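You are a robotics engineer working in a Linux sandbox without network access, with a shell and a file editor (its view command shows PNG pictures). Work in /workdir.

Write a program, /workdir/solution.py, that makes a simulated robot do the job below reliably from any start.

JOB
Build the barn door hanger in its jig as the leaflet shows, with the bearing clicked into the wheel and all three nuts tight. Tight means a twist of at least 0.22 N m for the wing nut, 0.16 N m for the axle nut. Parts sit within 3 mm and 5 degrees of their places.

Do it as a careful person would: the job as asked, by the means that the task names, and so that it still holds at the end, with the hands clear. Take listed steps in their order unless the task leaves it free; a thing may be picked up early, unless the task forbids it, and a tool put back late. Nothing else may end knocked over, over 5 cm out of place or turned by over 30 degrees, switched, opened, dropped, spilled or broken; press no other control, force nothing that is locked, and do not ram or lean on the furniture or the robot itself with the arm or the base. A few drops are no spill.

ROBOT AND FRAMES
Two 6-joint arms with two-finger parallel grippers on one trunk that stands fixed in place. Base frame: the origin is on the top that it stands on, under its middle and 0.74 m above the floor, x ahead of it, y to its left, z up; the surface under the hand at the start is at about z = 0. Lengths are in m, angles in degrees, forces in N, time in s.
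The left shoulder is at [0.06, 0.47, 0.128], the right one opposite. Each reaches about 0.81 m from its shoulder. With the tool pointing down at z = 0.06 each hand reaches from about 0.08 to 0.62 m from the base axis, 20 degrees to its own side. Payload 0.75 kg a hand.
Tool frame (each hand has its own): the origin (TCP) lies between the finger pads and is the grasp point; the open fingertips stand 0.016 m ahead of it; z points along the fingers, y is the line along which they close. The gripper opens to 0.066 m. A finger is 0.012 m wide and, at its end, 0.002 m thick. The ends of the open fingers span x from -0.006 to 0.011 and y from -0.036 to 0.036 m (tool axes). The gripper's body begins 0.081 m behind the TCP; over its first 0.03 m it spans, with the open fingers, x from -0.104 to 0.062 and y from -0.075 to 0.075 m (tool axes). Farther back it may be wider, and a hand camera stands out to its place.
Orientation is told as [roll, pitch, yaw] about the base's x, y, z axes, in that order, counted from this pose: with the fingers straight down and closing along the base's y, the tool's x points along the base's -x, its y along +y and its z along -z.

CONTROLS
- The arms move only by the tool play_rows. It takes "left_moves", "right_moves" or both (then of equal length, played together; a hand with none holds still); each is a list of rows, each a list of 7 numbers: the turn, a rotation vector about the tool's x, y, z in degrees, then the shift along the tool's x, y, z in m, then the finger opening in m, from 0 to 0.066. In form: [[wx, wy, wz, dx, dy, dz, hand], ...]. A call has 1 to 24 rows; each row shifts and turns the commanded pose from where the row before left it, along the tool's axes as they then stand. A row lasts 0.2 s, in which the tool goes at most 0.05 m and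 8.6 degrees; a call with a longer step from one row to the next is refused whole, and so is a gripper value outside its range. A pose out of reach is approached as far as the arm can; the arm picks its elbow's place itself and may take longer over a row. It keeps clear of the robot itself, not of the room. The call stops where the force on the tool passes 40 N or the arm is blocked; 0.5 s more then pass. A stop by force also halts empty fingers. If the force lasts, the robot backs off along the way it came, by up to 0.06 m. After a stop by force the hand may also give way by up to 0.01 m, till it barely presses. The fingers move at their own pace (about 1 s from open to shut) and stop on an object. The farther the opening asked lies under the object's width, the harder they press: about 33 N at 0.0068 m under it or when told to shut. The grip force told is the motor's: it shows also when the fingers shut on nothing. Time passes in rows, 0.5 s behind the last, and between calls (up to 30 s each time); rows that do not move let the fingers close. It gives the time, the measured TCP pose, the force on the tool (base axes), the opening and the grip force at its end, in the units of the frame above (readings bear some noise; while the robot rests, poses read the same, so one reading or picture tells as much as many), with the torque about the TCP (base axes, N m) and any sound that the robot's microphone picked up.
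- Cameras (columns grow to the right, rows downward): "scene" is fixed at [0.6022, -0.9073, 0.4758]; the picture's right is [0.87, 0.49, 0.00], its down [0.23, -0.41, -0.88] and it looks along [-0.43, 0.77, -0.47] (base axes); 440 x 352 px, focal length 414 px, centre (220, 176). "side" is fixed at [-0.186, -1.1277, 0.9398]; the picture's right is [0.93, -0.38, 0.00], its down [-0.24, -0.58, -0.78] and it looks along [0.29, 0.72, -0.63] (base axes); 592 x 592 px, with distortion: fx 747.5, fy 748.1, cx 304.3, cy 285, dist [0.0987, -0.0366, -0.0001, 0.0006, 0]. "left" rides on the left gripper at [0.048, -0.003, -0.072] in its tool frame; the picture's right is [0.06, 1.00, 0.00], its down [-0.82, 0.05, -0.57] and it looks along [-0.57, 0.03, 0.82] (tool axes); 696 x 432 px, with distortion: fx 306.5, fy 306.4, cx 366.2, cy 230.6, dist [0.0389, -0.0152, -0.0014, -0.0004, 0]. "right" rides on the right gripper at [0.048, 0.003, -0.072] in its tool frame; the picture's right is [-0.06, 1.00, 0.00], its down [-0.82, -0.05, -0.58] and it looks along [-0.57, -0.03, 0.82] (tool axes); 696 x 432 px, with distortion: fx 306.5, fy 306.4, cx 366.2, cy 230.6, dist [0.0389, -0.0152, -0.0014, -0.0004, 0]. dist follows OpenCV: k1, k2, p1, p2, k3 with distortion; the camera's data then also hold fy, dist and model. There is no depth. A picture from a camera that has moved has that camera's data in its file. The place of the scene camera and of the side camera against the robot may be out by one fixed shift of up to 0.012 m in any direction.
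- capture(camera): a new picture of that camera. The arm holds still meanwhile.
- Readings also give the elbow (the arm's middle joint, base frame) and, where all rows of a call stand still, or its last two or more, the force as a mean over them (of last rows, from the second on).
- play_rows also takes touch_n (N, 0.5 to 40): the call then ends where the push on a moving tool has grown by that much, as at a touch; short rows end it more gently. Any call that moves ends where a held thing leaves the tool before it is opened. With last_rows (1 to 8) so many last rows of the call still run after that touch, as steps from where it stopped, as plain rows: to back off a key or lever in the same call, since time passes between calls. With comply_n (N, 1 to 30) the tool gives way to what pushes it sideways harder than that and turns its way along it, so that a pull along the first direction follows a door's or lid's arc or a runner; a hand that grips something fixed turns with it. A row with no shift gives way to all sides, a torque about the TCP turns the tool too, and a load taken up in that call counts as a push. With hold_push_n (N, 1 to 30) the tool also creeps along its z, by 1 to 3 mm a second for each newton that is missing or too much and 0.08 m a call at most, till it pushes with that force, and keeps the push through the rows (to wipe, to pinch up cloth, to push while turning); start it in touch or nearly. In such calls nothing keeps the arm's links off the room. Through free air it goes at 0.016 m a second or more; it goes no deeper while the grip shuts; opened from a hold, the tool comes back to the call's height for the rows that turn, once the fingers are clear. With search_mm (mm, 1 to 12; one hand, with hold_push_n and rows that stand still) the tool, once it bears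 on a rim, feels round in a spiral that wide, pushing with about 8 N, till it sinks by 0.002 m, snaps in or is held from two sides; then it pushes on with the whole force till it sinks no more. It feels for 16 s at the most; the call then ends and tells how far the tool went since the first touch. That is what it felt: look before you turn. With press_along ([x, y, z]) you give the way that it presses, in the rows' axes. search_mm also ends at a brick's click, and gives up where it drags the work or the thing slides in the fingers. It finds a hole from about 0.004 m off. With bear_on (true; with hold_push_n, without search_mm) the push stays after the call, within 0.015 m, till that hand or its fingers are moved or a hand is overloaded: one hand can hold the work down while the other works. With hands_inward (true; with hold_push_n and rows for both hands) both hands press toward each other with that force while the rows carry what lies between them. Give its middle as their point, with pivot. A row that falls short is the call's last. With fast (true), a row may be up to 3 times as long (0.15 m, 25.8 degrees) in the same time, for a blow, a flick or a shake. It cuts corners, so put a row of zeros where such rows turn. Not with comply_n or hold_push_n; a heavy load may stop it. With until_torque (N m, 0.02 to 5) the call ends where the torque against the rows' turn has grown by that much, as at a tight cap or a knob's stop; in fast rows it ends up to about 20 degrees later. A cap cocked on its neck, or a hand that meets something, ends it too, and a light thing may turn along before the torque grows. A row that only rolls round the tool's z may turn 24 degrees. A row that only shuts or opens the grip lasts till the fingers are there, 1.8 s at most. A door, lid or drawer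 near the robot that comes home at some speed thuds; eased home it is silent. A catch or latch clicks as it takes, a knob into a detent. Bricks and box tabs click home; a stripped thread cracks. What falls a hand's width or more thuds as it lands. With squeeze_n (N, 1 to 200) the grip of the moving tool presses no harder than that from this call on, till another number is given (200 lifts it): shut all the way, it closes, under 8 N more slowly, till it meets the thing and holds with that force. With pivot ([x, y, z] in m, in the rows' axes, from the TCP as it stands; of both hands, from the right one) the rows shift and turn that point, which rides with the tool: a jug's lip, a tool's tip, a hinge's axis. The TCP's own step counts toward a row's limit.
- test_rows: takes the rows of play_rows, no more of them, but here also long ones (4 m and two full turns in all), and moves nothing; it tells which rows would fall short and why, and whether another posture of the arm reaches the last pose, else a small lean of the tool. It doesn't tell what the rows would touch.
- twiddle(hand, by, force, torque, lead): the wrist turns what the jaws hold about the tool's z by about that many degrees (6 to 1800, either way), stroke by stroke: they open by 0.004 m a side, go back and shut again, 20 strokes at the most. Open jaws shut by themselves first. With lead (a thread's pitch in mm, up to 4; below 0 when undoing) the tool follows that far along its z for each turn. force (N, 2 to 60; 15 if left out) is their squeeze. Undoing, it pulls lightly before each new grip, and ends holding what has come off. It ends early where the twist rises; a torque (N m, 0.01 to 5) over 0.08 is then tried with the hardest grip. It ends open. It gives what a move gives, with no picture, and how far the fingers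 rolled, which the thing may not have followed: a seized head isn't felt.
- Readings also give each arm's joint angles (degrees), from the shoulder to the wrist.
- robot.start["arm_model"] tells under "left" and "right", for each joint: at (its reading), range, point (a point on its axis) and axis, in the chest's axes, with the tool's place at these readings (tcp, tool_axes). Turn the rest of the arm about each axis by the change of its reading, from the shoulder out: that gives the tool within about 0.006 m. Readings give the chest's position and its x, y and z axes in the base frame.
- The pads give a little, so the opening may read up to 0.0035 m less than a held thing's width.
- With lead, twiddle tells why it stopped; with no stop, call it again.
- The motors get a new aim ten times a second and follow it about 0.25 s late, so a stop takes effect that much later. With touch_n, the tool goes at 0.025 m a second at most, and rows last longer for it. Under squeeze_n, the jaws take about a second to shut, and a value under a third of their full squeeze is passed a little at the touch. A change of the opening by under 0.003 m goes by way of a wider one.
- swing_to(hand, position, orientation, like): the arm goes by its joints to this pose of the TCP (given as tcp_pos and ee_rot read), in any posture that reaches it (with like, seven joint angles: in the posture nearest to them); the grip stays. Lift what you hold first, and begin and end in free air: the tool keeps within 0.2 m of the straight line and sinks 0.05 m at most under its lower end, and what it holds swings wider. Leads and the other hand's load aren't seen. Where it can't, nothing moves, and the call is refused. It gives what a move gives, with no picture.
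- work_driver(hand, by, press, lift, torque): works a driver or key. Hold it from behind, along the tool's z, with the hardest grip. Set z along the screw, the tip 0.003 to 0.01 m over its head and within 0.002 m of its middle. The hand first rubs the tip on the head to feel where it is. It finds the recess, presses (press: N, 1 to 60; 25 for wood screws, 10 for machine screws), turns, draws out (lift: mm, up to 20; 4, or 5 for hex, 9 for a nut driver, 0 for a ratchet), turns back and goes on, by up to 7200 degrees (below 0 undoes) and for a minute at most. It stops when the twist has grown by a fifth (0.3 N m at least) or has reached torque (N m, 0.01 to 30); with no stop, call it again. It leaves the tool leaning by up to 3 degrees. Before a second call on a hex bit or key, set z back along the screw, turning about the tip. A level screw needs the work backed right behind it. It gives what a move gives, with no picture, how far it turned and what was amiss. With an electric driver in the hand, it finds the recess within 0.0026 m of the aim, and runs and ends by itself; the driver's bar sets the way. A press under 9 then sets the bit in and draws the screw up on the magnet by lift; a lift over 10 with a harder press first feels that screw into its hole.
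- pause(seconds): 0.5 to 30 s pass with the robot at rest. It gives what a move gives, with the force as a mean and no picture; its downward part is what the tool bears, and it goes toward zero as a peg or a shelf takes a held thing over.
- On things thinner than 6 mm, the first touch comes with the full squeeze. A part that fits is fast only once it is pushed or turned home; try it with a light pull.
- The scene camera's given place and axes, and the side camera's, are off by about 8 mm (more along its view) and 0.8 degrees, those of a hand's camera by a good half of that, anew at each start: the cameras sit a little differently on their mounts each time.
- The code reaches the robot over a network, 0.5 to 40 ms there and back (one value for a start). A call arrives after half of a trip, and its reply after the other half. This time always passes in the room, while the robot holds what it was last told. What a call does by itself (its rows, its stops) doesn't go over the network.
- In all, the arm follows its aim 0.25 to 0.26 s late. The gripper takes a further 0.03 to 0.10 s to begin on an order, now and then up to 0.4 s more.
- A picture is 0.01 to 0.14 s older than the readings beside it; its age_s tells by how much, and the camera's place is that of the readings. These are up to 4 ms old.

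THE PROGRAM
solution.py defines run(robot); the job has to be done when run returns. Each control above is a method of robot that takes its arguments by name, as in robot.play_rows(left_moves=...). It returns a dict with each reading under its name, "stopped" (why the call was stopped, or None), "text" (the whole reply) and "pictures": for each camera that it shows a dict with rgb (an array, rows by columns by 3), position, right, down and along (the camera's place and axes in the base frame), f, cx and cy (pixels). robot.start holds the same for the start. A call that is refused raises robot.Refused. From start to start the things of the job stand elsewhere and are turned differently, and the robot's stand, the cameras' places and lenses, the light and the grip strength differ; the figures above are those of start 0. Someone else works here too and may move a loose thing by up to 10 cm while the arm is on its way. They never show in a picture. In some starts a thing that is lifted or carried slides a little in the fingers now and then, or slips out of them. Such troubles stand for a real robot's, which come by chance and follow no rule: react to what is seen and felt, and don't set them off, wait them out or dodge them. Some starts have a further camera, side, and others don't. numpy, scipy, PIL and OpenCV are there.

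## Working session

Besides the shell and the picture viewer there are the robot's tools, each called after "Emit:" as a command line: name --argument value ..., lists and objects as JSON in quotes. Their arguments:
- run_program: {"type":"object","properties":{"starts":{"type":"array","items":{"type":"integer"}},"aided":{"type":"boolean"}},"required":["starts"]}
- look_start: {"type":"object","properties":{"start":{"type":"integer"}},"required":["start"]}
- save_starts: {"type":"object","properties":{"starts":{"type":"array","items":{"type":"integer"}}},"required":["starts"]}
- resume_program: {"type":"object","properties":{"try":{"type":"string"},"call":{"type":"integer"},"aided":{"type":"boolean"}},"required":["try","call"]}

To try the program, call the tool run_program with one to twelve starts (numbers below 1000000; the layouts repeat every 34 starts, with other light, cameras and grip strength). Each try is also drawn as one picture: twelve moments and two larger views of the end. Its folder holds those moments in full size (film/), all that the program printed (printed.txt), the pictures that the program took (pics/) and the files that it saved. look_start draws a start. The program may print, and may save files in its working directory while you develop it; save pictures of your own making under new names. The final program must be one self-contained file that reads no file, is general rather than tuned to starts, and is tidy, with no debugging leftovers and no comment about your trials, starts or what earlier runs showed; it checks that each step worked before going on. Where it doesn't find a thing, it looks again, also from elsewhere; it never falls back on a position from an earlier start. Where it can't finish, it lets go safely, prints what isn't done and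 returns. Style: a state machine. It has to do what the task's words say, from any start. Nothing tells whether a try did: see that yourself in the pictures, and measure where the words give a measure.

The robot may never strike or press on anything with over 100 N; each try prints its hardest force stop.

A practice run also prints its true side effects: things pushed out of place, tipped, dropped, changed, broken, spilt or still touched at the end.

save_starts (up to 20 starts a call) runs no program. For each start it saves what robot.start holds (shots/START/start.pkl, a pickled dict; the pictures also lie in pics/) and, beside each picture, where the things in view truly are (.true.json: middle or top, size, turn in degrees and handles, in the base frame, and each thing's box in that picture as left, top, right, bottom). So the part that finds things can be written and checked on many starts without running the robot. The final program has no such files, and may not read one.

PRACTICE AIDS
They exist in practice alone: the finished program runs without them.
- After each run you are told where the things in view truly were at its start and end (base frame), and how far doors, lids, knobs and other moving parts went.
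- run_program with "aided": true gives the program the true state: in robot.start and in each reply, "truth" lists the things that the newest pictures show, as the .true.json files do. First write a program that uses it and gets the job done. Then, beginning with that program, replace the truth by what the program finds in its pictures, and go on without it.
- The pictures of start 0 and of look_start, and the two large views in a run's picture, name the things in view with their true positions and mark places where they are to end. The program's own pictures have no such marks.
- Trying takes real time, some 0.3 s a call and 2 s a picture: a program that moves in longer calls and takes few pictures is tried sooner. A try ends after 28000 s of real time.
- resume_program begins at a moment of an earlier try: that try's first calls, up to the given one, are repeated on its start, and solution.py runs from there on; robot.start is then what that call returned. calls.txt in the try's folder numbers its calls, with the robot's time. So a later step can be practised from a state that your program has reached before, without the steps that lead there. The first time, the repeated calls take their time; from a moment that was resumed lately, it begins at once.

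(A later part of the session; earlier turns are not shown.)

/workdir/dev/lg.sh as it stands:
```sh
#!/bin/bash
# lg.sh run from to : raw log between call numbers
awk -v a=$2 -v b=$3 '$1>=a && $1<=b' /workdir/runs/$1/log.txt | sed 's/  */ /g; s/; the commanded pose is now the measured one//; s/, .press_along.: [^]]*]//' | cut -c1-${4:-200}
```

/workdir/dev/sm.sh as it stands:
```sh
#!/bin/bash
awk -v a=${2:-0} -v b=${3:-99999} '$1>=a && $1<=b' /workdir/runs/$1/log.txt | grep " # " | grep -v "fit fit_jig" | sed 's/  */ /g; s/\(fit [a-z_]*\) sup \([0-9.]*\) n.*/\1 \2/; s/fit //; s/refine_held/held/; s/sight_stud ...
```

View /workdir/runs/026_start107/film.png

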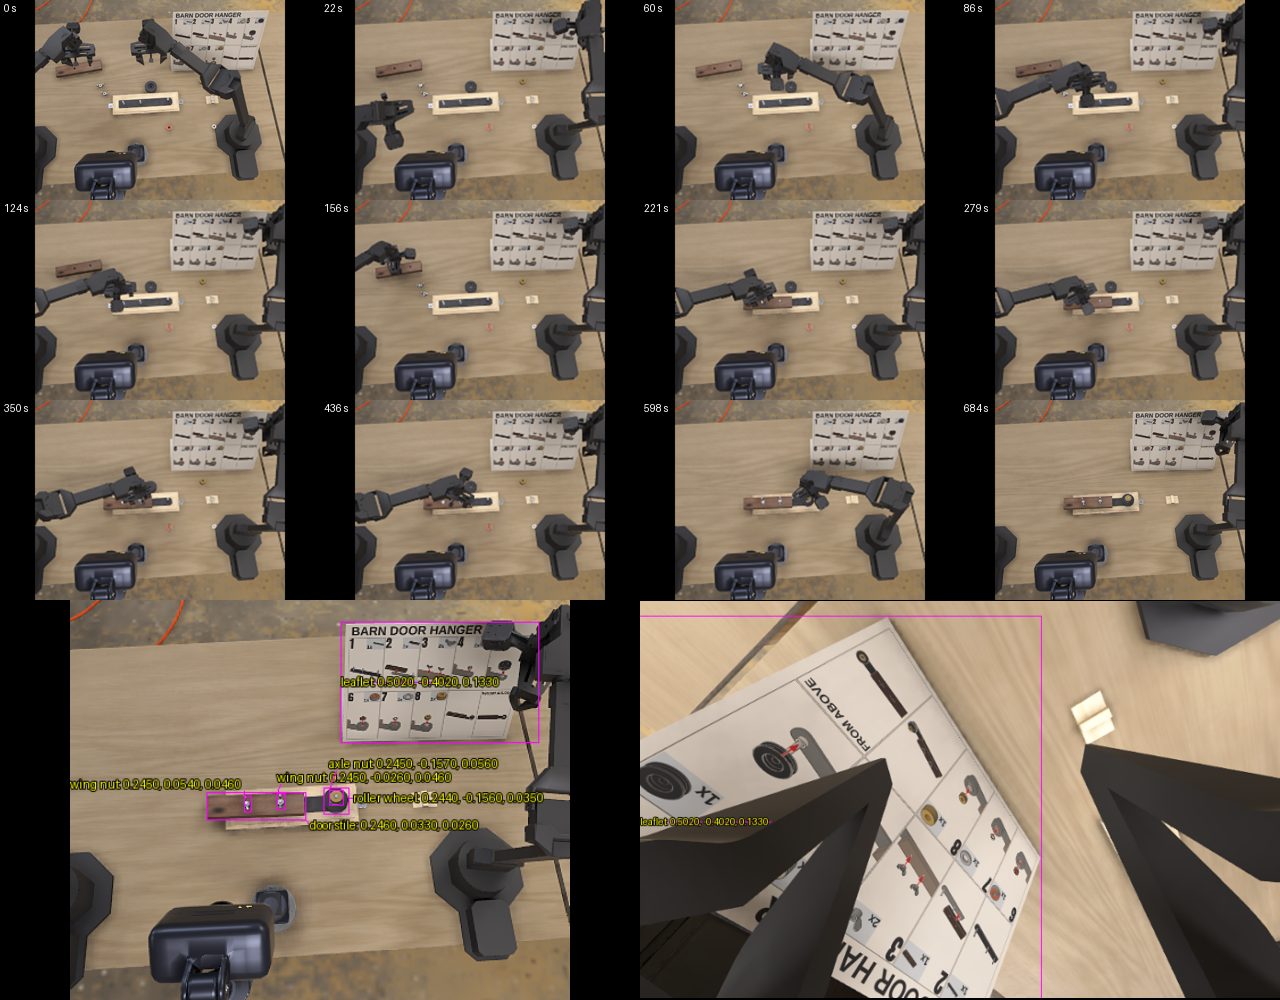

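Emit:
run_program --starts '[110,111,112,120,124,126,127,130,133,134,116,128]'

```text
start 110: the program ran to its end; ended at 743 s after 585 calls; force stops 0; side effects: none; picture: runs/027_start110/film.png
truly, at the start (base frame, m): door stile middle [0.421, 0.004, 0.01], turned -46.0 degrees; spacer middle [0.104, -0.362, 0.005], turned -157.0 degrees; roller wheel middle [0.343, -0.173, 0.008], turned -49.0 degrees; washer middle [0.245, -0.425, 0.015], turned -90.0 degrees; wing nut middle [0.353, 0.255, 0.01], turned -164.0 degrees; wing nut middle [0.191, 0.304, 0.01], turned 58.0 degrees; ball bearing middle [0.198, -0.329, 0.005], turned 95.0 degrees; axle nut middle [0.317, -0.4, 0.007], turned 119.0 degrees; hanger strap middle [0.245, -0.099, 0.039], turned -90.0 degrees; leaflet middle [0.555, -0.402, 0.133], turned -104.0 degrees
truly, at the end (base frame, m): door stile middle [0.246, -0.015, 0.026], turned -91.0 degrees; spacer middle [0.245, -0.206, 0.022], turned -178.0 degrees; roller wheel middle [0.244, -0.207, 0.035], turned -39.0 degrees; washer middle [0.245, -0.206, 0.047], turned -36.0 degrees; wing nut middle [0.245, 0.005, 0.046], turned -175.0 degrees; wing nut middle [0.245, -0.075, 0.046], turned -126.0 degrees; ball bearing middle [0.244, -0.207, 0.041], turned 102.0 degrees; axle nut middle [0.244, -0.206, 0.056], turned -51.0 degrees; leaflet middle [0.555, -0.402, 0.133], turned -104.0 degrees
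door stile: done
outer wing nut: done
inner wing nut: done
spacer: done
roller wheel: done
ball bearing: done
washer: done
axle nut: done
the hanger is built

start 111: the program ran to its end; ended at 670 s after 523 calls; force stops 0; side effects: none; picture: runs/027_start111/film.png
truly, at the start (base frame, m): door stile middle [0.433, 0.059, 0.01], turned -57.0 degrees; spacer middle [0.191, -0.314, 0.005], turned 171.0 degrees; roller wheel middle [0.029, -0.279, 0.008], turned -172.0 degrees; washer middle [0.195, -0.425, 0.015], turned -90.0 degrees; wing nut middle [0.162, 0.213, 0.01], turned 175.0 degrees; wing nut middle [0.266, 0.3, 0.01], turned -170.0 degrees; ball bearing middle [0.318, -0.452, 0.005], turned 35.0 degrees; axle nut middle [0.279, -0.021, 0.007], turned 128.0 degrees; leaflet middle [0.52, -0.426, 0.133], turned -97.0 degrees; hanger strap middle [0.195, -0.099, 0.039], turned -90.0 degrees
truly, at the end (base frame, m): door stile middle [0.196, -0.015, 0.026], turned -91.0 degrees; spacer middle [0.194, -0.206, 0.022], turned 171.0 degrees; roller wheel middle [0.195, -0.206, 0.035], turned 144.0 degrees; washer middle [0.195, -0.207, 0.047], turned -27.0 degrees; wing nut middle [0.195, -0.076, 0.046], turned -156.0 degrees; wing nut middle [0.195, 0.004, 0.046], turned 178.0 degrees; ball bearing middle [0.195, -0.206, 0.041], turned 79.0 degrees; axle nut middle [0.195, -0.207, 0.056], turned -149.0 degrees; leaflet middle [0.52, -0.426, 0.133], turned -97.0 degrees
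door stile: done
outer wing nut: done
inner wing nut: done
spacer: done
roller wheel: done
ball bearing: done
washer: done
axle nut: done
the hanger is built

start 112: the program ran to its end; ended at 738 s after 537 calls; force stops 0; side effects: none; picture: runs/027_start112/film.png
truly, at the start (base frame, m): door stile middle [0.331, 0.2, 0.01], turned 13.0 degrees; spacer middle [0.213, -0.065, 0.005], turned -137.0 degrees; roller wheel middle [0.245, -0.145, 0.008], turned -110.0 degrees; washer middle [0.145, -0.375, 0.015], turned -90.0 degrees; wing nut middle [0.273, -0.011, 0.01], turned -1.0 degrees; wing nut middle [0.109, 0.208, 0.01], turned -163.0 degrees; ball bearing middle [0.325, -0.165, 0.005], turned -82.0 degrees; axle nut middle [0.224, -0.28, 0.007], turned 27.0 degrees; leaflet middle [0.495, -0.403, 0.133], turned -100.0 degrees; hanger strap middle [0.145, -0.049, 0.039], turned -90.0 degrees
truly, at the end (base frame, m): door stile middle [0.145, 0.035, 0.026], turned -90.0 degrees; spacer middle [0.144, -0.156, 0.022], turned -66.0 degrees; roller wheel middle [0.145, -0.156, 0.035], turned -80.0 degrees; washer middle [0.144, -0.156, 0.047], turned -46.0 degrees; wing nut middle [0.145, 0.055, 0.046], turned 156.0 degrees; wing nut middle [0.145, -0.025, 0.046], turned -2.0 degrees; ball bearing middle [0.145, -0.156, 0.041], turned -53.0 degrees; axle nut middle [0.145, -0.156, 0.056], turned -171.0 degrees; leaflet middle [0.495, -0.403, 0.133], turned -100.0 degrees
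door stile: done
outer wing nut: done
inner wing nut: done
spacer: done
roller wheel: done
ball bearing: done
washer: done
axle nut: done
the hanger is built

start 120: the program ran to its end; ended at 440 s after 391 calls; force stops 0; side effects: none; picture: runs/027_start120/film.png
truly, at the start (base frame, m): door stile middle [0.414, 0.184, 0.01], turned -145.0 degrees; spacer middle [0.293, -0.377, 0.005], turned -94.0 degrees; roller wheel middle [0.379, -0.291, 0.008], turned 43.0 degrees; washer middle [0.245, -0.425, 0.015], turned -90.0 degrees; wing nut middle [0.306, 0.051, 0.01], turned 114.0 degrees; wing nut middle [0.05, 0.195, 0.01], turned -84.0 degrees; ball bearing middle [0.099, -0.207, 0.005], turned -79.0 degrees; axle nut middle [0.42, -0.112, 0.007], turned 1.0 degrees; hanger strap middle [0.245, -0.099, 0.039], turned -90.0 degrees; leaflet middle [0.598, -0.422, 0.133], turned -101.0 degrees
truly, at the end (base frame, m): door stile middle [0.246, -0.015, 0.026], turned -91.0 degrees; spacer middle [0.293, -0.377, 0.005], turned -94.0 degrees; roller wheel middle [0.379, -0.291, 0.008], turned 43.0 degrees; washer middle [0.245, -0.425, 0.015], turned -90.0 degrees; wing nut middle [0.306, 0.051, 0.01], turned 114.0 degrees; wing nut middle [0.245, 0.005, 0.046], turned 9.0 degrees; ball bearing middle [0.099, -0.207, 0.005], turned -79.0 degrees; axle nut middle [0.42, -0.112, 0.007], turned 1.0 degrees; leaflet middle [0.598, -0.422, 0.133], turned -101.0 degrees
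door stile: done
outer wing nut: done
grasp: the fingers met something on their way down to the wing nut
grasp: the fingers met something on their way down to the wing nut
grasp: the fingers met something on their way down to the wing nut
grasp: the fingers met something on their way down to the wing nut
grasp: the fingers met something on their way down to the wing nut
grasp: the fingers met something on their way down to the wing nut
grasp: the fingers met something on their way down to the wing nut
grasp: the fingers met something on their way down to the wing nut
grasp: the fingers met something on their way down to the wing nut
grasp: the fingers met something on their way down to the wing nut
grasp: the fingers met something on their way down to the wing nut
grasp: the fingers met something on their way down to the wing nut
grasp: the fingers met something on their way down to the wing nut
giving up at the inner wing nut: too many tries to recover
not done: inner wing nut, spacer, roller wheel, ball bearing, washer, axle nut

start 124: the program ran to its end; ended at 716 s after 538 calls; force stops 0; side effects: none; picture: runs/027_start124/film.png
truly, at the start (base frame, m): door stile middle [0.227, -0.121, 0.01], turned -48.0 degrees; spacer middle [0.389, -0.209, 0.005], turned -16.0 degrees; roller wheel middle [0.345, -0.264, 0.008], turned -44.0 degrees; washer middle [0.368, -0.445, 0.015], turned -45.0 degrees; wing nut middle [0.073, 0.151, 0.01], turned 29.0 degrees; wing nut middle [0.217, 0.073, 0.01], turned 76.0 degrees; ball bearing middle [0.272, -0.437, 0.005], turned -62.0 degrees; axle nut middle [0.525, -0.391, 0.007], turned 109.0 degrees; hanger strap middle [0.137, -0.215, 0.039], turned -45.0 degrees
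truly, at the end (base frame, m): door stile middle [0.078, -0.156, 0.026], turned -45.0 degrees; spacer middle [0.212, -0.291, 0.022], turned -42.0 degrees; roller wheel middle [0.213, -0.291, 0.035], turned -23.0 degrees; washer middle [0.213, -0.291, 0.047], turned -40.0 degrees; wing nut middle [0.12, -0.198, 0.046], turned 153.0 degrees; wing nut middle [0.064, -0.141, 0.046], turned 168.0 degrees; ball bearing middle [0.213, -0.291, 0.041], turned -28.0 degrees; axle nut middle [0.212, -0.291, 0.056], turned -37.0 degrees
door stile: done
outer wing nut: done
inner wing nut: done
spacer: done
roller wheel: done
ball bearing: done
washer: done
axle nut: done
the hanger is built

start 126: the program ran to its end; ended at 689 s after 526 calls; force stops 0; side effects: none; picture: runs/027_start126/film.png
truly, at the start (base frame, m): door stile middle [0.15, 0.264, 0.01], turned 92.0 degrees; spacer middle [0.367, -0.457, 0.005], turned 65.0 degrees; roller wheel middle [0.05, -0.33, 0.008], turned 2.0 degrees; washer middle [0.187, -0.425, 0.015], turned -93.0 degrees; wing nut middle [0.305, -0.102, 0.01], turned -165.0 degrees; wing nut middle [0.241, 0.289, 0.01], turned -30.0 degrees; ball bearing middle [0.314, -0.153, 0.005], turned -27.0 degrees; axle nut middle [0.282, -0.484, 0.007], turned 99.0 degrees; hanger strap middle [0.195, -0.099, 0.039], turned -90.0 degrees; leaflet middle [0.53, -0.465, 0.133], turned -101.0 degrees
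truly, at the end (base frame, m): door stile middle [0.196, -0.014, 0.026], turned -90.0 degrees; spacer middle [0.194, -0.205, 0.022], turned 82.0 degrees; roller wheel middle [0.194, -0.205, 0.035], turned -26.0 degrees; washer middle [0.194, -0.206, 0.047], turned -31.0 degrees; wing nut middle [0.195, -0.075, 0.046], turned -36.0 degrees; wing nut middle [0.195, 0.005, 0.046], turned 2.0 degrees; ball bearing middle [0.194, -0.205, 0.041], turned -13.0 degrees; axle nut middle [0.194, -0.206, 0.056], turned -43.0 degrees; leaflet middle [0.53, -0.465, 0.133], turned -101.0 degrees
door stile: done
outer wing nut: done
inner wing nut: done
spacer: done
roller wheel: done
ball bearing: done
washer: done
axle nut: done
the hanger is built

start 127: the program ran to its end; ended at 680 s after 527 calls; force stops 0; side effects: none; picture: runs/027_start127/film.png
truly, at the start (base frame, m): door stile middle [0.322, 0.086, 0.01], turned -85.0 degrees; spacer middle [0.312, -0.061, 0.005], turned 161.0 degrees; roller wheel middle [0.418, 0.033, 0.008], turned 8.0 degrees; washer middle [0.195, -0.425, 0.015], turned -90.0 degrees; wing nut middle [0.293, 0.319, 0.01], turned 29.0 degrees; wing nut middle [0.165, 0.189, 0.01], turned 22.0 degrees; ball bearing middle [0.296, -0.254, 0.005], turned -106.0 degrees; axle nut middle [0.285, -0.351, 0.007], turned 15.0 degrees; hanger strap middle [0.195, -0.099, 0.039], turned -90.0 degrees; leaflet middle [0.541, -0.448, 0.133], turned -102.0 degrees
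truly, at the end (base frame, m): door stile middle [0.195, -0.015, 0.026], turned -91.0 degrees; spacer middle [0.195, -0.207, 0.022], turned 167.0 degrees; roller wheel middle [0.194, -0.206, 0.035], turned 12.0 degrees; washer middle [0.194, -0.207, 0.047], turned -27.0 degrees; wing nut middle [0.195, 0.004, 0.046], turned 2.0 degrees; wing nut middle [0.195, -0.076, 0.046], turned 171.0 degrees; ball bearing middle [0.194, -0.206, 0.041], turned -89.0 degrees; axle nut middle [0.194, -0.207, 0.056], turned -161.0 degrees; leaflet middle [0.541, -0.448, 0.133], turned -102.0 degrees
door stile: done
outer wing nut: done
inner wing nut: done
spacer: done
roller wheel: done
ball bearing: done
washer: done
axle nut: done
the hanger is built

start 130: the program ran to its end; ended at 738 s after 572 calls; force stops 0; side effects: none; picture: runs/027_start130/film.png
truly, at the start (base frame, m): door stile middle [0.296, 0.059, 0.01], turned -66.0 degrees; spacer middle [0.079, -0.225, 0.005], turned 34.0 degrees; roller wheel middle [0.24, -0.269, 0.008], turned -24.0 degrees; washer middle [0.138, -0.377, 0.015], turned -95.0 degrees; wing nut middle [0.273, 0.328, 0.01], turned 35.0 degrees; wing nut middle [0.251, 0.236, 0.01], turned 167.0 degrees; ball bearing middle [0.283, -0.103, 0.005], turned -15.0 degrees; axle nut middle [0.302, -0.362, 0.007], turned 113.0 degrees; hanger strap middle [0.145, -0.049, 0.039], turned -90.0 degrees; leaflet middle [0.486, -0.405, 0.133], turned -103.0 degrees
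truly, at the end (base frame, m): door stile middle [0.145, 0.035, 0.026], turned -89.0 degrees; spacer middle [0.144, -0.157, 0.022], turned 18.0 degrees; roller wheel middle [0.145, -0.156, 0.035], turned 23.0 degrees; washer middle [0.145, -0.156, 0.047], turned -65.0 degrees; wing nut middle [0.145, -0.025, 0.046], turned -6.0 degrees; wing nut middle [0.145, 0.055, 0.046], turned 176.0 degrees; ball bearing middle [0.145, -0.156, 0.041], turned 1.0 degrees; axle nut middle [0.145, -0.156, 0.056], turned -51.0 degrees; leaflet middle [0.486, -0.405, 0.133], turned -103.0 degrees
door stile: done
outer wing nut: done
inner wing nut: done
spacer: done
roller wheel: done
ball bearing: done
grasp: the fingers closed to 26 mm, not on the washer
grasp: the fingers closed to 25 mm, not on the washer
washer: done
axle nut: done
the hanger is built

start 133: the program ran to its end; ended at 724 s after 577 calls; force stops 0; side effects: none; picture: runs/027_start133/film.png
truly, at the start (base frame, m): door stile middle [0.355, 0.122, 0.01], turned 21.0 degrees; spacer middle [0.29, -0.23, 0.005], turned 128.0 degrees; roller wheel middle [0.293, -0.137, 0.008], turned 125.0 degrees; washer middle [0.195, -0.425, 0.015], turned -90.0 degrees; wing nut middle [0.195, 0.227, 0.01], turned -89.0 degrees; wing nut middle [0.175, 0.086, 0.01], turned -77.0 degrees; ball bearing middle [0.124, -0.274, 0.005], turned -172.0 degrees; axle nut middle [0.283, -0.518, 0.007], turned 35.0 degrees; hanger strap middle [0.195, -0.099, 0.039], turned -90.0 degrees; leaflet middle [0.514, -0.418, 0.133], turned -94.0 degrees
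truly, at the end (base frame, m): door stile middle [0.196, -0.015, 0.026], turned -91.0 degrees; spacer middle [0.195, -0.206, 0.022], turned 154.0 degrees; roller wheel middle [0.195, -0.207, 0.035], turned 158.0 degrees; washer middle [0.194, -0.207, 0.047], turned -27.0 degrees; wing nut middle [0.195, -0.076, 0.046], turned -11.0 degrees; wing nut middle [0.195, 0.004, 0.046], turned 1.0 degrees; ball bearing middle [0.195, -0.207, 0.041], turned 175.0 degrees; axle nut middle [0.194, -0.207, 0.056], turned -99.0 degrees; leaflet middle [0.514, -0.418, 0.133], turned -94.0 degrees
door stile: done
screw: the fingers closed to 7 mm, not on the wing nut
outer wing nut: done
inner wing nut: done
spacer: done
roller wheel: done
ball bearing: done
washer: done
axle nut: done
the hanger is built

start 134: the program ran to its end; ended at 686 s after 526 calls; force stops 0; side effects: none; picture: runs/027_start134/film.png
truly, at the start (base frame, m): door stile middle [0.456, -0.009, 0.01], turned 159.0 degrees; spacer middle [0.144, -0.087, 0.005], turned 50.0 degrees; roller wheel middle [0.171, -0.266, 0.008], turned -58.0 degrees; washer middle [0.245, -0.375, 0.015], turned -90.0 degrees; wing nut middle [0.36, 0.096, 0.01], turned 80.0 degrees; wing nut middle [0.353, 0.171, 0.01], turned -15.0 degrees; ball bearing middle [0.39, -0.178, 0.005], turned 74.0 degrees; axle nut middle [0.203, -0.474, 0.007], turned 105.0 degrees; leaflet middle [0.591, -0.402, 0.133], turned -100.0 degrees; hanger strap middle [0.245, -0.049, 0.039], turned -90.0 degrees
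truly, at the end (base frame, m): door stile middle [0.246, 0.034, 0.026], turned -90.0 degrees; spacer middle [0.245, -0.156, 0.022], turned 34.0 degrees; roller wheel middle [0.245, -0.157, 0.035], turned -59.0 degrees; washer middle [0.245, -0.156, 0.047], turned -30.0 degrees; wing nut middle [0.245, -0.025, 0.046], turned -175.0 degrees; wing nut middle [0.245, 0.055, 0.046], turned 11.0 degrees; ball bearing middle [0.245, -0.157, 0.041], turned 91.0 degrees; axle nut middle [0.245, -0.156, 0.056], turned -38.0 degrees; leaflet middle [0.591, -0.402, 0.133], turned -100.0 degrees
door stile: done
outer wing nut: done
inner wing nut: done
spacer: done
roller wheel: done
ball bearing: done
washer: done
axle nut: done
the hanger is built

start 116: the program ran to its end; ended at 732 s after 578 calls; force stops 0; side effects: none; picture: runs/027_start116/film.png
truly, at the start (base frame, m): door stile middle [0.399, 0.003, 0.01], turned -84.0 degrees; spacer middle [0.245, -0.364, 0.005], turned 28.0 degrees; roller wheel middle [0.261, -0.293, 0.008], turned -93.0 degrees; washer middle [0.195, -0.425, 0.015], turned -90.0 degrees; wing nut middle [0.146, 0.181, 0.01], turned -112.0 degrees; wing nut middle [0.374, 0.246, 0.01], turned -18.0 degrees; ball bearing middle [0.314, -0.026, 0.005], turned 103.0 degrees; axle nut middle [0.04, -0.244, 0.007], turned -1.0 degrees; hanger strap middle [0.195, -0.099, 0.039], turned -90.0 degrees; leaflet middle [0.524, -0.428, 0.133], turned -99.0 degrees
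truly, at the end (base frame, m): door stile middle [0.195, -0.015, 0.026], turned -90.0 degrees; spacer middle [0.195, -0.206, 0.022], turned 60.0 degrees; roller wheel middle [0.195, -0.205, 0.035], turned -91.0 degrees; washer middle [0.195, -0.206, 0.047], turned -7.0 degrees; wing nut middle [0.195, -0.075, 0.046], turned 39.0 degrees; wing nut middle [0.195, 0.005, 0.046], turned -15.0 degrees; ball bearing middle [0.195, -0.205, 0.041], turned 107.0 degrees; axle nut middle [0.195, -0.206, 0.056], turned 128.0 degrees; leaflet middle [0.524, -0.428, 0.133], turned -99.0 degrees
door stile: done
outer wing nut: done
screw: the fingers closed to 7 mm, not on the wing nut
inner wing nut: done
spacer: done
roller wheel: done
aim: stopped in row 8 (right hand): the held thing left the tool; the commanded pose is now the measured one
ball bearing: done
washer: done
axle nut: done
the hanger is built

start 128: the program ran to its end; ended at 718 s after 568 calls; force stops 0; side effects: none; picture: runs/027_start128/film.png
truly, at the start (base frame, m): door stile middle [0.129, -0.188, 0.01], turned 119.0 degrees; spacer middle [-0.092, 0.363, 0.005], turned -141.0 degrees; roller wheel middle [0.066, 0.189, 0.008], turned 145.0 degrees; washer middle [-0.085, 0.233, 0.015], turned 135.0 degrees; wing nut middle [0.407, -0.309, 0.01], turned -7.0 degrees; wing nut middle [0.372, -0.106, 0.01], turned 50.0 degrees; ball bearing middle [0.27, 0.14, 0.005], turned -118.0 degrees; axle nut middle [-0.139, 0.168, 0.007], turned 157.0 degrees; hanger strap middle [0.146, 0.003, 0.039], turned 135.0 degrees
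truly, at the end (base frame, m): door stile middle [0.204, -0.056, 0.026], turned 135.0 degrees; roller wheel middle [0.07, 0.079, 0.035], turned 177.0 degrees; washer middle [0.07, 0.079, 0.047], turned -179.0 degrees; wing nut middle [0.163, -0.014, 0.046], turned 153.0 degrees; wing nut middle [0.219, -0.07, 0.046], turned 146.0 degrees; ball bearing middle [0.07, 0.079, 0.041], turned -145.0 degrees; axle nut middle [0.07, 0.079, 0.056], turned 0.0 degrees
door stile: done
outer wing nut: done
inner wing nut: done
spacer: done
roller wheel: done
ball bearing: done
washer: done
axle nut: done
the hanger is built
```

```bash
cd /workdir; dev/sm.sh 027_start120 215 275 | cut -c1-260; dev/lg.sh 027_start120 225 250 170 | grep -v "#"
```

```text
 refine 0.62;
217 GRASP EXC Trouble('the fingers met something on their way down to the wing nut');
223 RECOVER 
226 CHOOSE plan right cost 6.09 [ 64.35 580.52 19. -49.95 0. 0. ];
227 APPROACH refine 0.53;
231 GRASP EXC Trouble('the fingers met something on their way down to the wing nut');
238 RECOVER 
241 CHOOSE plan right cost 5.92 [ 64.3 580.26 19. -50.45 0. 0. ];
242 APPROACH refine 0.43;
246 GRASP EXC Trouble('the fingers met something on their way down to the wing nut');
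252 RECOVER 
255 CHOOSE plan right cost 5.85 [ 64.29 580.33 19. -50.74 0. 0. ];
256 APPROACH refine 0.55;
260 GRASP EXC Trouble('the fingers met something on their way down to the wing nut');
267 RECOVER 
270 CHOOSE plan right cost 6.00 [ 64.32 580.27 19. -50.13 0. 0. ];
271 APPROACH refine 0.55;
275 GRASP 

225 306s r set_grip<recover 2 | 312.7 43.8 31.3 | 1.5 1.2 113.0 |F 7 13 2 |T 0.02 |g 42.7 0 
226 308s r move<rise<recover 3 | 311.6 41.4 62.4 | 2.4 1.7 113.0 |F -6 -15 -2 |T -0.08 |g 43.0 0 
227 allows<first_allowed<choose test_rows every row is in reach
228 309s r travel<approach 4 | 305.9 46.5 68.0 | 1.8 0.6 115.3 |F -3 -5 1 |T -0.11 |g 66.0 0 
229 310s r look<look<approach 1 | 306.1 46.9 67.8 | 1.7 0.6 115.3 |F -2 -6 1 |T -0.12 |g 66.0 0 
231 allows<approach test_rows every row is in reach
232 311s r move<grasp 1 | 309.3 42.6 46.8 | 2.2 1.7 115.4 |F 0 1 3 |T -0.10 |g 31.0 0 
233 312s r nudge<sink<grasp 1 | 310.1 42.6 38.4 | 2.2 1.7 115.3 |F -1 2 3 |T -0.15 |g 31.0 0 
234 312s r nudge<sink<grasp 1 | 310.0 42.4 30.8 | 2.2 1.7 115.3 |F 3 5 9 |T 0.04 |g 31.1 1 
235 313s r nudge<sink<grasp 1 | 310.1 42.5 30.8 | 2.2 1.7 115.3 |F 1 0 11 |T 0.04 |g 31.4 0 
236 314s r nudge<sink<grasp 1 | 310.2 42.6 30.9 | 2.2 1.7 115.3 |F -2 -8 14 |T 0.06 |g 31.7 2 
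237 314s r nudge<sink<grasp 1 | 310.3 42.6 30.9 | 2.1 1.7 115.3 |F 2 3 19 |T 0.13 |g 32.1 4 
238 315s r ease<grasp 1 | 310.4 42.6 30.9 | 2.1 1.7 115.3 |F -1 -4 16 |T 0.15 |g 32.1 4 
239 316s r recover 1 | 310.4 42.6 30.9 | 2.1 1.7 115.3 |F -1 -4 16 |T 0.14 |g 32.0 3 
240 317s r set_grip<recover 2 | 315.7 44.7 31.2 | 1.2 1.1 115.0 |F -5 -13 10 |T 0.04 |g 43.9 0 
241 318s r move<rise<recover 3 | 312.4 43.4 56.3 | 2.3 1.7 115.1 |F -9 -16 -2 |T -0.02 |g 44.0 0 
242 allows<first_allowed<choose test_rows every row is in reach
243 320s r travel<approach 5 | 308.9 44.4 65.8 | 2.1 1.0 115.3 |F -6 -12 -0 |T -0.12 |g 66.0 0 
244 321s r look<look<approach 1 | 309.3 44.5 65.0 | 2.0 0.9 115.4 |F -5 -10 1 |T -0.13 |g 66.0 0 
246 allows<approach test_rows every row is in reach
247 322s r move<grasp 1 | 309.6 42.6 46.6 | 2.4 1.8 115.7 |F 1 3 3 |T -0.12 |g 31.0 0 
248 323s r nudge<sink<grasp 1 | 309.8 43.0 39.9 | 2.4 1.7 115.7 |F 1 2 3 |T -0.12 |g 31.0 0 
249 324s r nudge<sink<grasp 1 | 310.0 43.4 32.5 | 2.3 1.7 115.7 |F 0 0 3 |T -0.15 |g 31.0 0 
250 324s r nudge<sink<grasp 1 | 310.0 43.3 30.9 | 2.2 1.6 115.7 |F 1 1 8 |T -0.10 |g 31.2 1 
```

```bash
cd /workdir && for r in 130 133 116; do grep -n "EXC" runs/027_start$r/log.txt; done
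```

```text
539:432 # EXC Trouble('the fingers closed to 26 mm, not on the washer')
572:457 # EXC Trouble('the fingers closed to 25 mm, not on the washer')
222:194 # EXC Trouble('the fingers closed to 7 mm, not on the wing nut')
309:266 # EXC Trouble('the fingers closed to 7 mm, not on the wing nut')
524:426 # EXC Trouble('stopped in row 8 (right hand): the held thing left the tool; the commanded pose is now the measured one')
```

```bash
cd /workdir && dev/sm.sh 027_start130 412 535 | cut -c1-200; dev/lg.sh 027_start130 422 435 130 | grep -v "#";  dev/lg.sh 027_start130 452 457 130 | grep -v "#"; dev/lg.sh 027_start130 476 484 130 | grep -v "#"; ls runs/027_start130/ov | tr '\n' ' '
```

```text
416 CHECK ss 0.64; ss 0.70; find_on_stud 0.51; height 36.0;
420 CHOOSE plan right cost 5.02 [ 51.94 126.59 25.36 2.94 1.54 29.96];
421 APPROACH refine 0.57; refine 0.34;
425 GRASP EXC Trouble('the fingers closed to 26 mm, not on the washer');
432 RECOVER 
435 SEARCH parts axle nut[ 294. -364. 0.] washer[ 134. -378. 13.];
445 CHOOSE plan right cost 5.00 [ 50.27 128.25 25.36 7.27 3.79 29.76];
448 APPROACH refine 0.57; refine 0.37;
452 GRASP EXC Trouble('the fingers closed to 25 mm, not on the washer');
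457 RECOVER 
460 SEARCH parts axle nut[ 294. -364. 0.] washer[ 133. -379. 13.];
467 CHOOSE plan right cost 4.68 [ 50.15 126.56 25.36 12.15 6.31 29.33];
468 APPROACH refine 0.61; refine 0.32;
472 GRASP held 0.59; hold [ 6.48 0.22 18.72] under 44.7 yaw -146.0;
481 AIM held 0.39; ss 0.80; ss 0.32; plan right cost 0.00 [ 75.39 337.04 77.88 1.71 0.77 30.27]; hold [ 7.2 -0.14 19.12] under 76.5 yaw -146.0;
487 INSERT under 49.2 off [ -0.19 -0.39 -15.81];
500 RELEASE 
502 CHECK ss 0.79; ss 0.41; find_on_stud 0.94; height 47.6;
506 CHOOSE plan right cost 0.22 [ 24.35 258.12 19. -5.65 0. 0. ];
507 APPROACH refine 0.69;
511 GRASP held 0.47; hold [ 1.08 0.31 17.21] under 39.9 yaw -150.0;
521 AIM held 0.48; ss 0.85; ss 0.54; plan right cost 0.21 [ 75.63 320.73 82.15 -149.86 0.01 0.18] stroke 300; hold [ 1.08 -0.38 17.15] under 76.1 yaw -150.0;
528 INSERT 

422 527s r travel<approach 8 | 154.8 -349.5 54.9 | -0.3 28.8 49.2 |F 1 1 2 |T 0.05 |g 65.8 0 
423 528s r look<look<approach 1 | 154.7 -349.6 54.9 | -0.3 28.8 49.2 |F -0 2 1 |T 0.07 |g 65.8 0 
425 allows<approach test_rows every row is in reach
426 530s r move<grasp 1 | 142.4 -367.3 36.2 | -1.0 29.1 44.1 |F 2 5 -2 |T 0.07 |g 38.0 0 
427 530s r nudge<sink<grasp 1 | 143.9 -364.9 30.2 | -0.9 28.5 44.0 |F 1 1 3 |T 0.14 |g 38.0 0 
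428 531s r nudge<sink<grasp 1 | 143.0 -365.7 25.6 | -0.8 28.5 43.9 |F 2 -0 3 |T 0.15 |g 38.0 0 
429 532s r nudge<sink<grasp 1 | 143.0 -364.9 23.8 | -0.9 29.1 43.6 |F -3 -6 1 |T 0.16 |g 38.0 0 
430 532s r nudge<sink<grasp 1 | 143.1 -365.0 22.8 | -0.9 28.8 43.6 |F 4 2 0 |T 0.14 |g 38.0 0 
431 533s r nudge<sink<grasp 1 | 142.4 -365.2 21.3 | -0.8 28.6 43.6 |F 4 0 2 |T 0.16 |g 38.0 0 
432 539s r set_grip<close_on<grasp 2 | 142.3 -365.5 21.7 | -1.1 28.8 43.0 |F 1 -3 7 |T -0.27 |g 26.3 25 
433 540s r recover 1 | 142.3 -365.5 21.7 | -1.1 28.8 42.9 |F 2 -3 8 |T -0.30 |g 26.3 25 
434 542s r set_grip<recover 2 | 142.7 -365.5 21.7 | -1.0 28.7 42.7 |F 1 2 0 |T -0.10 |g 38.7 0 
435 543s r move<rise<recover 4 | 142.7 -363.7 60.6 | -1.0 28.7 43.6 |F 0 -1 -5 |T 0.03 |g 38.7 0 
452 allows<approach test_rows every row is in reach
453 571s r move<grasp 1 | 143.2 -363.3 37.9 | -0.2 28.8 44.8 |F 4 5 -2 |T 0.04 |g 37.7 0 
454 571s r nudge<sink<grasp 1 | 143.1 -363.5 29.7 | 0.0 28.1 45.1 |F 0 0 4 |T -0.06 |g 37.7 0 
455 572s r nudge<sink<grasp 1 | 142.7 -363.8 24.8 | 0.0 28.1 45.1 |F 1 0 4 |T -0.09 |g 37.7 0 
456 573s r nudge<sink<grasp 1 | 142.9 -363.8 22.4 | 0.0 28.1 45.1 |F 1 2 3 |T -0.11 |g 37.7 0 
457 579s r set_grip<close_on<grasp 2 | 144.1 -365.5 22.6 | -0.5 28.3 45.2 |F 3 0 7 |T -0.22 |g 25.5 25 
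476 594s r nudge<sink<grasp 1 | 145.8 -370.1 23.5 | -0.9 27.9 34.3 |F -1 2 3 |T -0.10 |g 38.0 0 
477 594s r nudge<sink<grasp 1 | 145.9 -369.4 21.7 | -1.0 28.5 34.2 |F -3 -5 2 |T 0.10 |g 38.0 0 
478 596s r set_grip<close_on<grasp 2 | 145.1 -367.1 22.5 | -0.5 28.7 34.0 |F -4 -2 7 |T -0.21 |g 21.1 25 
479 597s r move<grasp 2 | 161.3 -358.0 53.6 | -0.9 29.0 34.4 |F -1 2 -5 |T 0.03 |g 20.8 24 
480 598s r look<look<measure_hold 1 | 161.3 -358.0 54.0 | -0.9 29.1 34.4 |F -1 1 -6 |T 0.04 |g 20.8 25 
482 allows<first_allowed<aim test_rows every row is in reach
483 601s r travel<aim 16 | 151.3 -123.5 93.0 | -0.4 28.3 72.5 |F -2 -10 -2 |T -0.07 |g 20.8 25 
484 602s r look<look<measure_hold 1 | 151.3 -123.4 93.0 | -0.4 28.3 72.5 |F -3 -10 -0 |T -0.09 |g 20.8 25 
0062.jpg 0067.jpg 0071.jpg 0075.jpg 0080.jpg 0085.jpg 0089.jpg 0093.jpg 0098.jpg 0108.jpg 0112.jpg 0134.jpg 0139.jpg 0151.jpg 0155.jpg 0212.jpg 0216.jpg 0227.jpg 0231.jpg 0287.jpg 0292.jpg 0302.jpg 0306.jpg 0331.jpg 0335.jpg 0346.jpg 0350.jpg 0366.jpg 0370.jpg 0380.jpg 0384.jpg 0403.jpg 0420.jpg 0424.jpg 0451.jpg 0471.jpg 0481.jpg 0485.jpg 0506.jpg 0510.jpg 0521.jpg 0526.jpg 0571.jpg 
```

```bash
cd /workdir && dev/sm.sh 027_start133 165 265 | cut -c1-200; dev/lg.sh 027_start133 183 198 190 | grep -v "#"; dev/lg.sh 027_start116 255 268 190 | grep -v "#"
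```

```text
 held 0.81; hold [ 0.77 0.14 17.06] under 40.1 yaw 179.5;
172 AIM held 0.75; ss 0.63; ss 0.49; plan left cost 0.16 [ -73.85 481.71 68.07 -110.06 0.62 0.18] stroke 220; hold [ 0.64 0.07 17.06] under 61.6 yaw 179.1;
179 INSERT under 43.6 off [ 0.3 0.46 -7.42];
190 SCREW EXC Trouble('the fingers closed to 7 mm, not on the wing nut');
194 RECOVER 
195 RELEASE 
197 CHECK ss 0.77; ss 0.58; find_on_stud 0.68; height 43.7;
201 REGRIP 
210 SCREW 
245 TIGHTEN 
246 RELEASE 
248 CHECK ss 0.89; ss 0.50; find_on_stud 0.54; height 37.0;
252 CHOOSE plan left cost 0.32 [-61.53 274.54 19. 20.47 0. 0. ];
253 APPROACH refine 0.75;
257 GRASP 

183 211s l nudge<sink<insert 1 | 188.9 -3.5 70.6 | -1.7 0.8 31.4 |F -3 10 -0 |T 0.14 |g 15.3 28 
184 212s l nudge<sink<insert 1 | 189.2 -4.1 70.2 | -1.7 0.7 31.4 |F -3 12 -0 |T 0.03 |g 15.3 28 
185 213s l nudge<sink<insert 1 | 189.4 -4.3 70.1 | -1.8 0.7 31.3 |F 3 -7 3 |T -0.04 |g 15.3 28 
186 213s l nudge<sink<insert 1 | 189.3 -4.1 67.5 | -1.9 0.6 31.3 |F 2 -6 1 |T -0.08 |g 15.3 28 
187 214s l nudge<sink<insert 1 | 188.9 -3.6 65.7 | -1.9 0.7 31.3 |F 3 -6 1 |T -0.08 |g 15.3 28 
188 215s l nudge<sink<lower 1 | 188.9 -3.5 63.7 | -2.1 0.6 31.2 |F 4 -5 1 |T -0.05 |g 15.3 28 
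189 216s l nudge<sink<lower 1 | 189.1 -3.5 63.5 | -2.1 0.6 31.2 |F 3 -5 8 |T -0.14 |g 15.3 28 
190 216s l nudge<sink<lower 1 | 189.1 -3.5 63.5 | -2.2 0.6 31.3 |F 3 -5 9 |T -0.10 |g 15.3 28 
191 220s l roll<screw 9 | 188.2 -3.7 62.4 | 2.6 0.0 -168.5 |F 2 1 7 |T 0.18 |g 15.3 28 {'until_torque': 0.15} 
192 220s l ease<screw 1 | 188.2 -3.7 62.4 | 2.6 0.0 -168.6 |F 1 2 2 |T 0.17 |g 15.3 28 
193 223s l roll_back<screw 9 | 186.3 -2.8 60.9 | -2.2 0.0 9.9 |F 1 -2 2 |T -0.16 |g 49.4 0 
194 225s l roll_back<screw 3 | 180.4 -5.5 64.6 | -2.1 0.5 10.1 |F -3 6 0 |T 0.02 |g 7.3 28 
195 225s l recover 1 | 180.4 -5.4 64.6 | -2.0 0.5 10.1 |F -3 6 -0 |T 0.04 |g 7.3 28 
196 227s l set_grip<release 2 | 183.2 -4.7 64.6 | -2.0 0.1 10.1 |F -0 0 1 |T -0.05 |g 29.4 0 
197 227s l move<rise<release 1 | 183.7 -6.2 86.1 | -2.3 0.1 10.1 |F -0 -2 -4 |T 0.09 |g 29.4 0 
198 allows<first_allowed<check test_rows every row is in reach
255 352s l roll<screw 8 | 194.5 -77.9 67.7 | 1.2 0.3 -113.6 |F 0 0 4 |T 0.16 |g 14.3 33 {'until_torque': 0.15} 
256 355s l roll_back<screw 9 | 193.9 -79.9 66.8 | -1.2 0.1 64.9 |F 2 -4 2 |T -0.09 |g 49.1 0 
257 356s l roll_back<screw 3 | 193.8 -79.3 61.8 | -1.2 0.0 65.3 |F 3 -13 4 |T -0.08 |g 14.3 33 
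258 360s l roll<screw 9 | 194.0 -77.2 61.1 | 1.2 0.2 -114.1 |F -0 3 -0 |T 0.19 |g 14.3 33 {'until_torque': 0.15} 
259 363s l roll_back<screw 9 | 193.6 -78.0 62.9 | -1.1 -0.1 64.5 |F -0 3 0 |T -0.08 |g 49.1 0 
260 364s l roll_back<screw 3 | 193.7 -78.4 62.4 | -1.2 0.0 64.9 |F 2 -11 1 |T -0.08 |g 14.3 33 
261 368s l roll<screw 8 | 194.2 -77.4 61.8 | 1.2 0.1 -114.0 |F -1 6 0 |T 0.15 |g 14.3 33 {'until_torque': 0.15} 
262 370s l roll_back<screw 9 | 193.9 -77.3 59.1 | -1.1 -0.1 64.5 |F 4 -13 0 |T -0.11 |g 49.1 0 
263 372s l roll_back<screw 3 | 195.2 -75.6 61.9 | -0.8 -0.5 65.0 |F -4 16 -2 |T -0.09 |g 14.3 33 
264 375s l roll<screw 8 | 192.6 -79.7 64.0 | 1.2 -0.3 -114.3 |F -3 11 -7 |T 0.20 |g 14.3 33 {'until_torque': 0.15} 
265 378s l roll_back<screw 9 | 193.0 -76.4 60.4 | -0.9 -0.5 64.7 |F 2 -6 -1 |T -0.13 |g 49.4 0 
266 380s l roll_back<screw 3 | 194.4 -77.6 68.2 | -0.9 -0.2 65.1 |F -2 6 -1 |T -0.07 |g 6.8 33 
267 381s l recover 1 | 194.4 -77.6 68.2 | -0.9 -0.2 65.1 |F -2 6 0 |T -0.10 |g 6.8 33 
268 382s l set_grip<release 2 | 193.6 -78.0 66.9 | -1.1 -0.2 65.3 |F -2 5 -1 |T 0.08 |g 29.9 0 
```

```bash
cd /workdir && dev/sm.sh 027_start116 410 470 | cut -c1-230; dev/lg.sh 027_start116 421 432 150 | grep -v "#"; dev/lg.sh 026_start107 102 106 260 | grep -v "#"
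```

```text
 ss 0.95; ss 0.74; find_on_stud 0.54; height 27.7;
410 CHOOSE plan right cost 0.00 [ 59.94 516.17 20. -0.06 0. 0. ];
411 APPROACH refine 0.79;
415 GRASP held 0.59; hold [ 2.17 0.04 19.95] under 36.8 yaw -119.8;
424 AIM EXC Trouble('stopped in row 8 (right hand): the held thing left the tool; the commanded pose is now the measured one');
426 RECOVER 
429 SEARCH parts axle nut[ 44. -244. 0.] washer[ 201. -425. 13.] ball bearing[311. -41. 0.];
433 CHOOSE plan right cost 0.00 [ 59.69 500.47 20. -0.31 0. 0. ];
434 APPROACH refine 0.72;
438 GRASP held 0.52; hold [ 3.7 -0.1 19.42] under 36.4 yaw -119.9;
446 AIM held 0.61; ss 0.90; ss 0.70; plan right cost 0.00 [ 62.28 301.99 84.56 0.85 -0.23 0.54]; hold [ 3.61 0.08 19.59] under 76.8 yaw -119.9;
452 INSERT under 45.0 off [ -0.62 -0.47 -20.03];
461 RELEASE 
463 CHECK ss 0.91; ss 0.62; find_on_stud 0.56; height 39.7;
467 CLICK 

421 549s r set_grip<close_on<grasp 2 | 317.3 -29.8 22.0 | 1.9 1.5 60.0 |F -2 -1 2 |T -0.01 |g 28.1 33 
422 550s r move<grasp 2 | 316.2 -31.4 58.4 | 2.0 2.0 60.1 |F -1 -0 -5 |T 0.00 |g 28.1 33 
423 550s r look<look<measure_hold 1 | 316.2 -31.4 58.9 | 2.0 2.0 60.1 |F 0 -0 -5 |T -0.03 |g 28.1 33 
425 allows<first_allowed<aim test_rows every row is in reach
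426 552s r travel<aim 14 | 274.1 -91.2 80.5 | 1.7 2.1 60.5 |F -6 -10 -2 |T 0.02 |g 0.0 24 {'stopped': 'stopped in row 8 (right hand): the held thing l
427 553s r recover 1 | 274.5 -90.7 80.6 | 1.7 2.1 60.5 |F -6 -10 -1 |T 0.01 |g 0.0 24 
428 555s r set_grip<recover 2 | 274.8 -90.8 80.6 | 1.6 2.1 60.6 |F 0 0 -0 |T 0.03 |g 12.0 0 
429 556s r move<rise<recover 2 | 275.5 -88.9 106.6 | 1.7 2.4 60.6 |F -0 -0 -5 |T 0.08 |g 12.0 0 
430 allows<first_allowed<look_at test_rows every row is in reach
431 558s r travel<look_at<search 6 | 251.2 -141.9 256.3 | 2.3 1.8 61.3 |F 1 -0 -5 |T 0.07 |g 65.8 0 
432 558s r look<look<look_at 1 | 251.3 -141.8 256.5 | 2.3 1.8 61.3 |F 1 -0 -4 |T 0.05 |g 65.8 0 
102 133s l nudge<sink<grasp 1 | 452.8 279.5 21.6 | -1.1 -2.4 -82.8 |F -10 4 1 |T 0.06 |g 66.0 0 
103 134s l set_grip<close_on<grasp 2 | 453.1 279.2 21.6 | -1.2 -2.4 -82.8 |F -10 3 1 |T 0.04 |g 53.3 33 
104 137s l move<grasp 4 | 452.4 279.3 60.0 | -1.6 -2.1 -83.1 |F -4 2 -1 |T 0.03 |g 0.0 26 {'stopped': 'stopped in row 4 (left hand): the held thing left the tool'}
105 137s l recover 1 | 452.4 279.3 60.1 | -1.6 -2.1 -83.1 |F -4 2 -1 |T -0.03 |g 0.0 26 
106 138s l set_grip<recover 2 | 452.9 279.1 60.1 | -1.4 -2.2 -83.1 |F 2 -1 0 |T -0.02 |g 12.0 0 
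```

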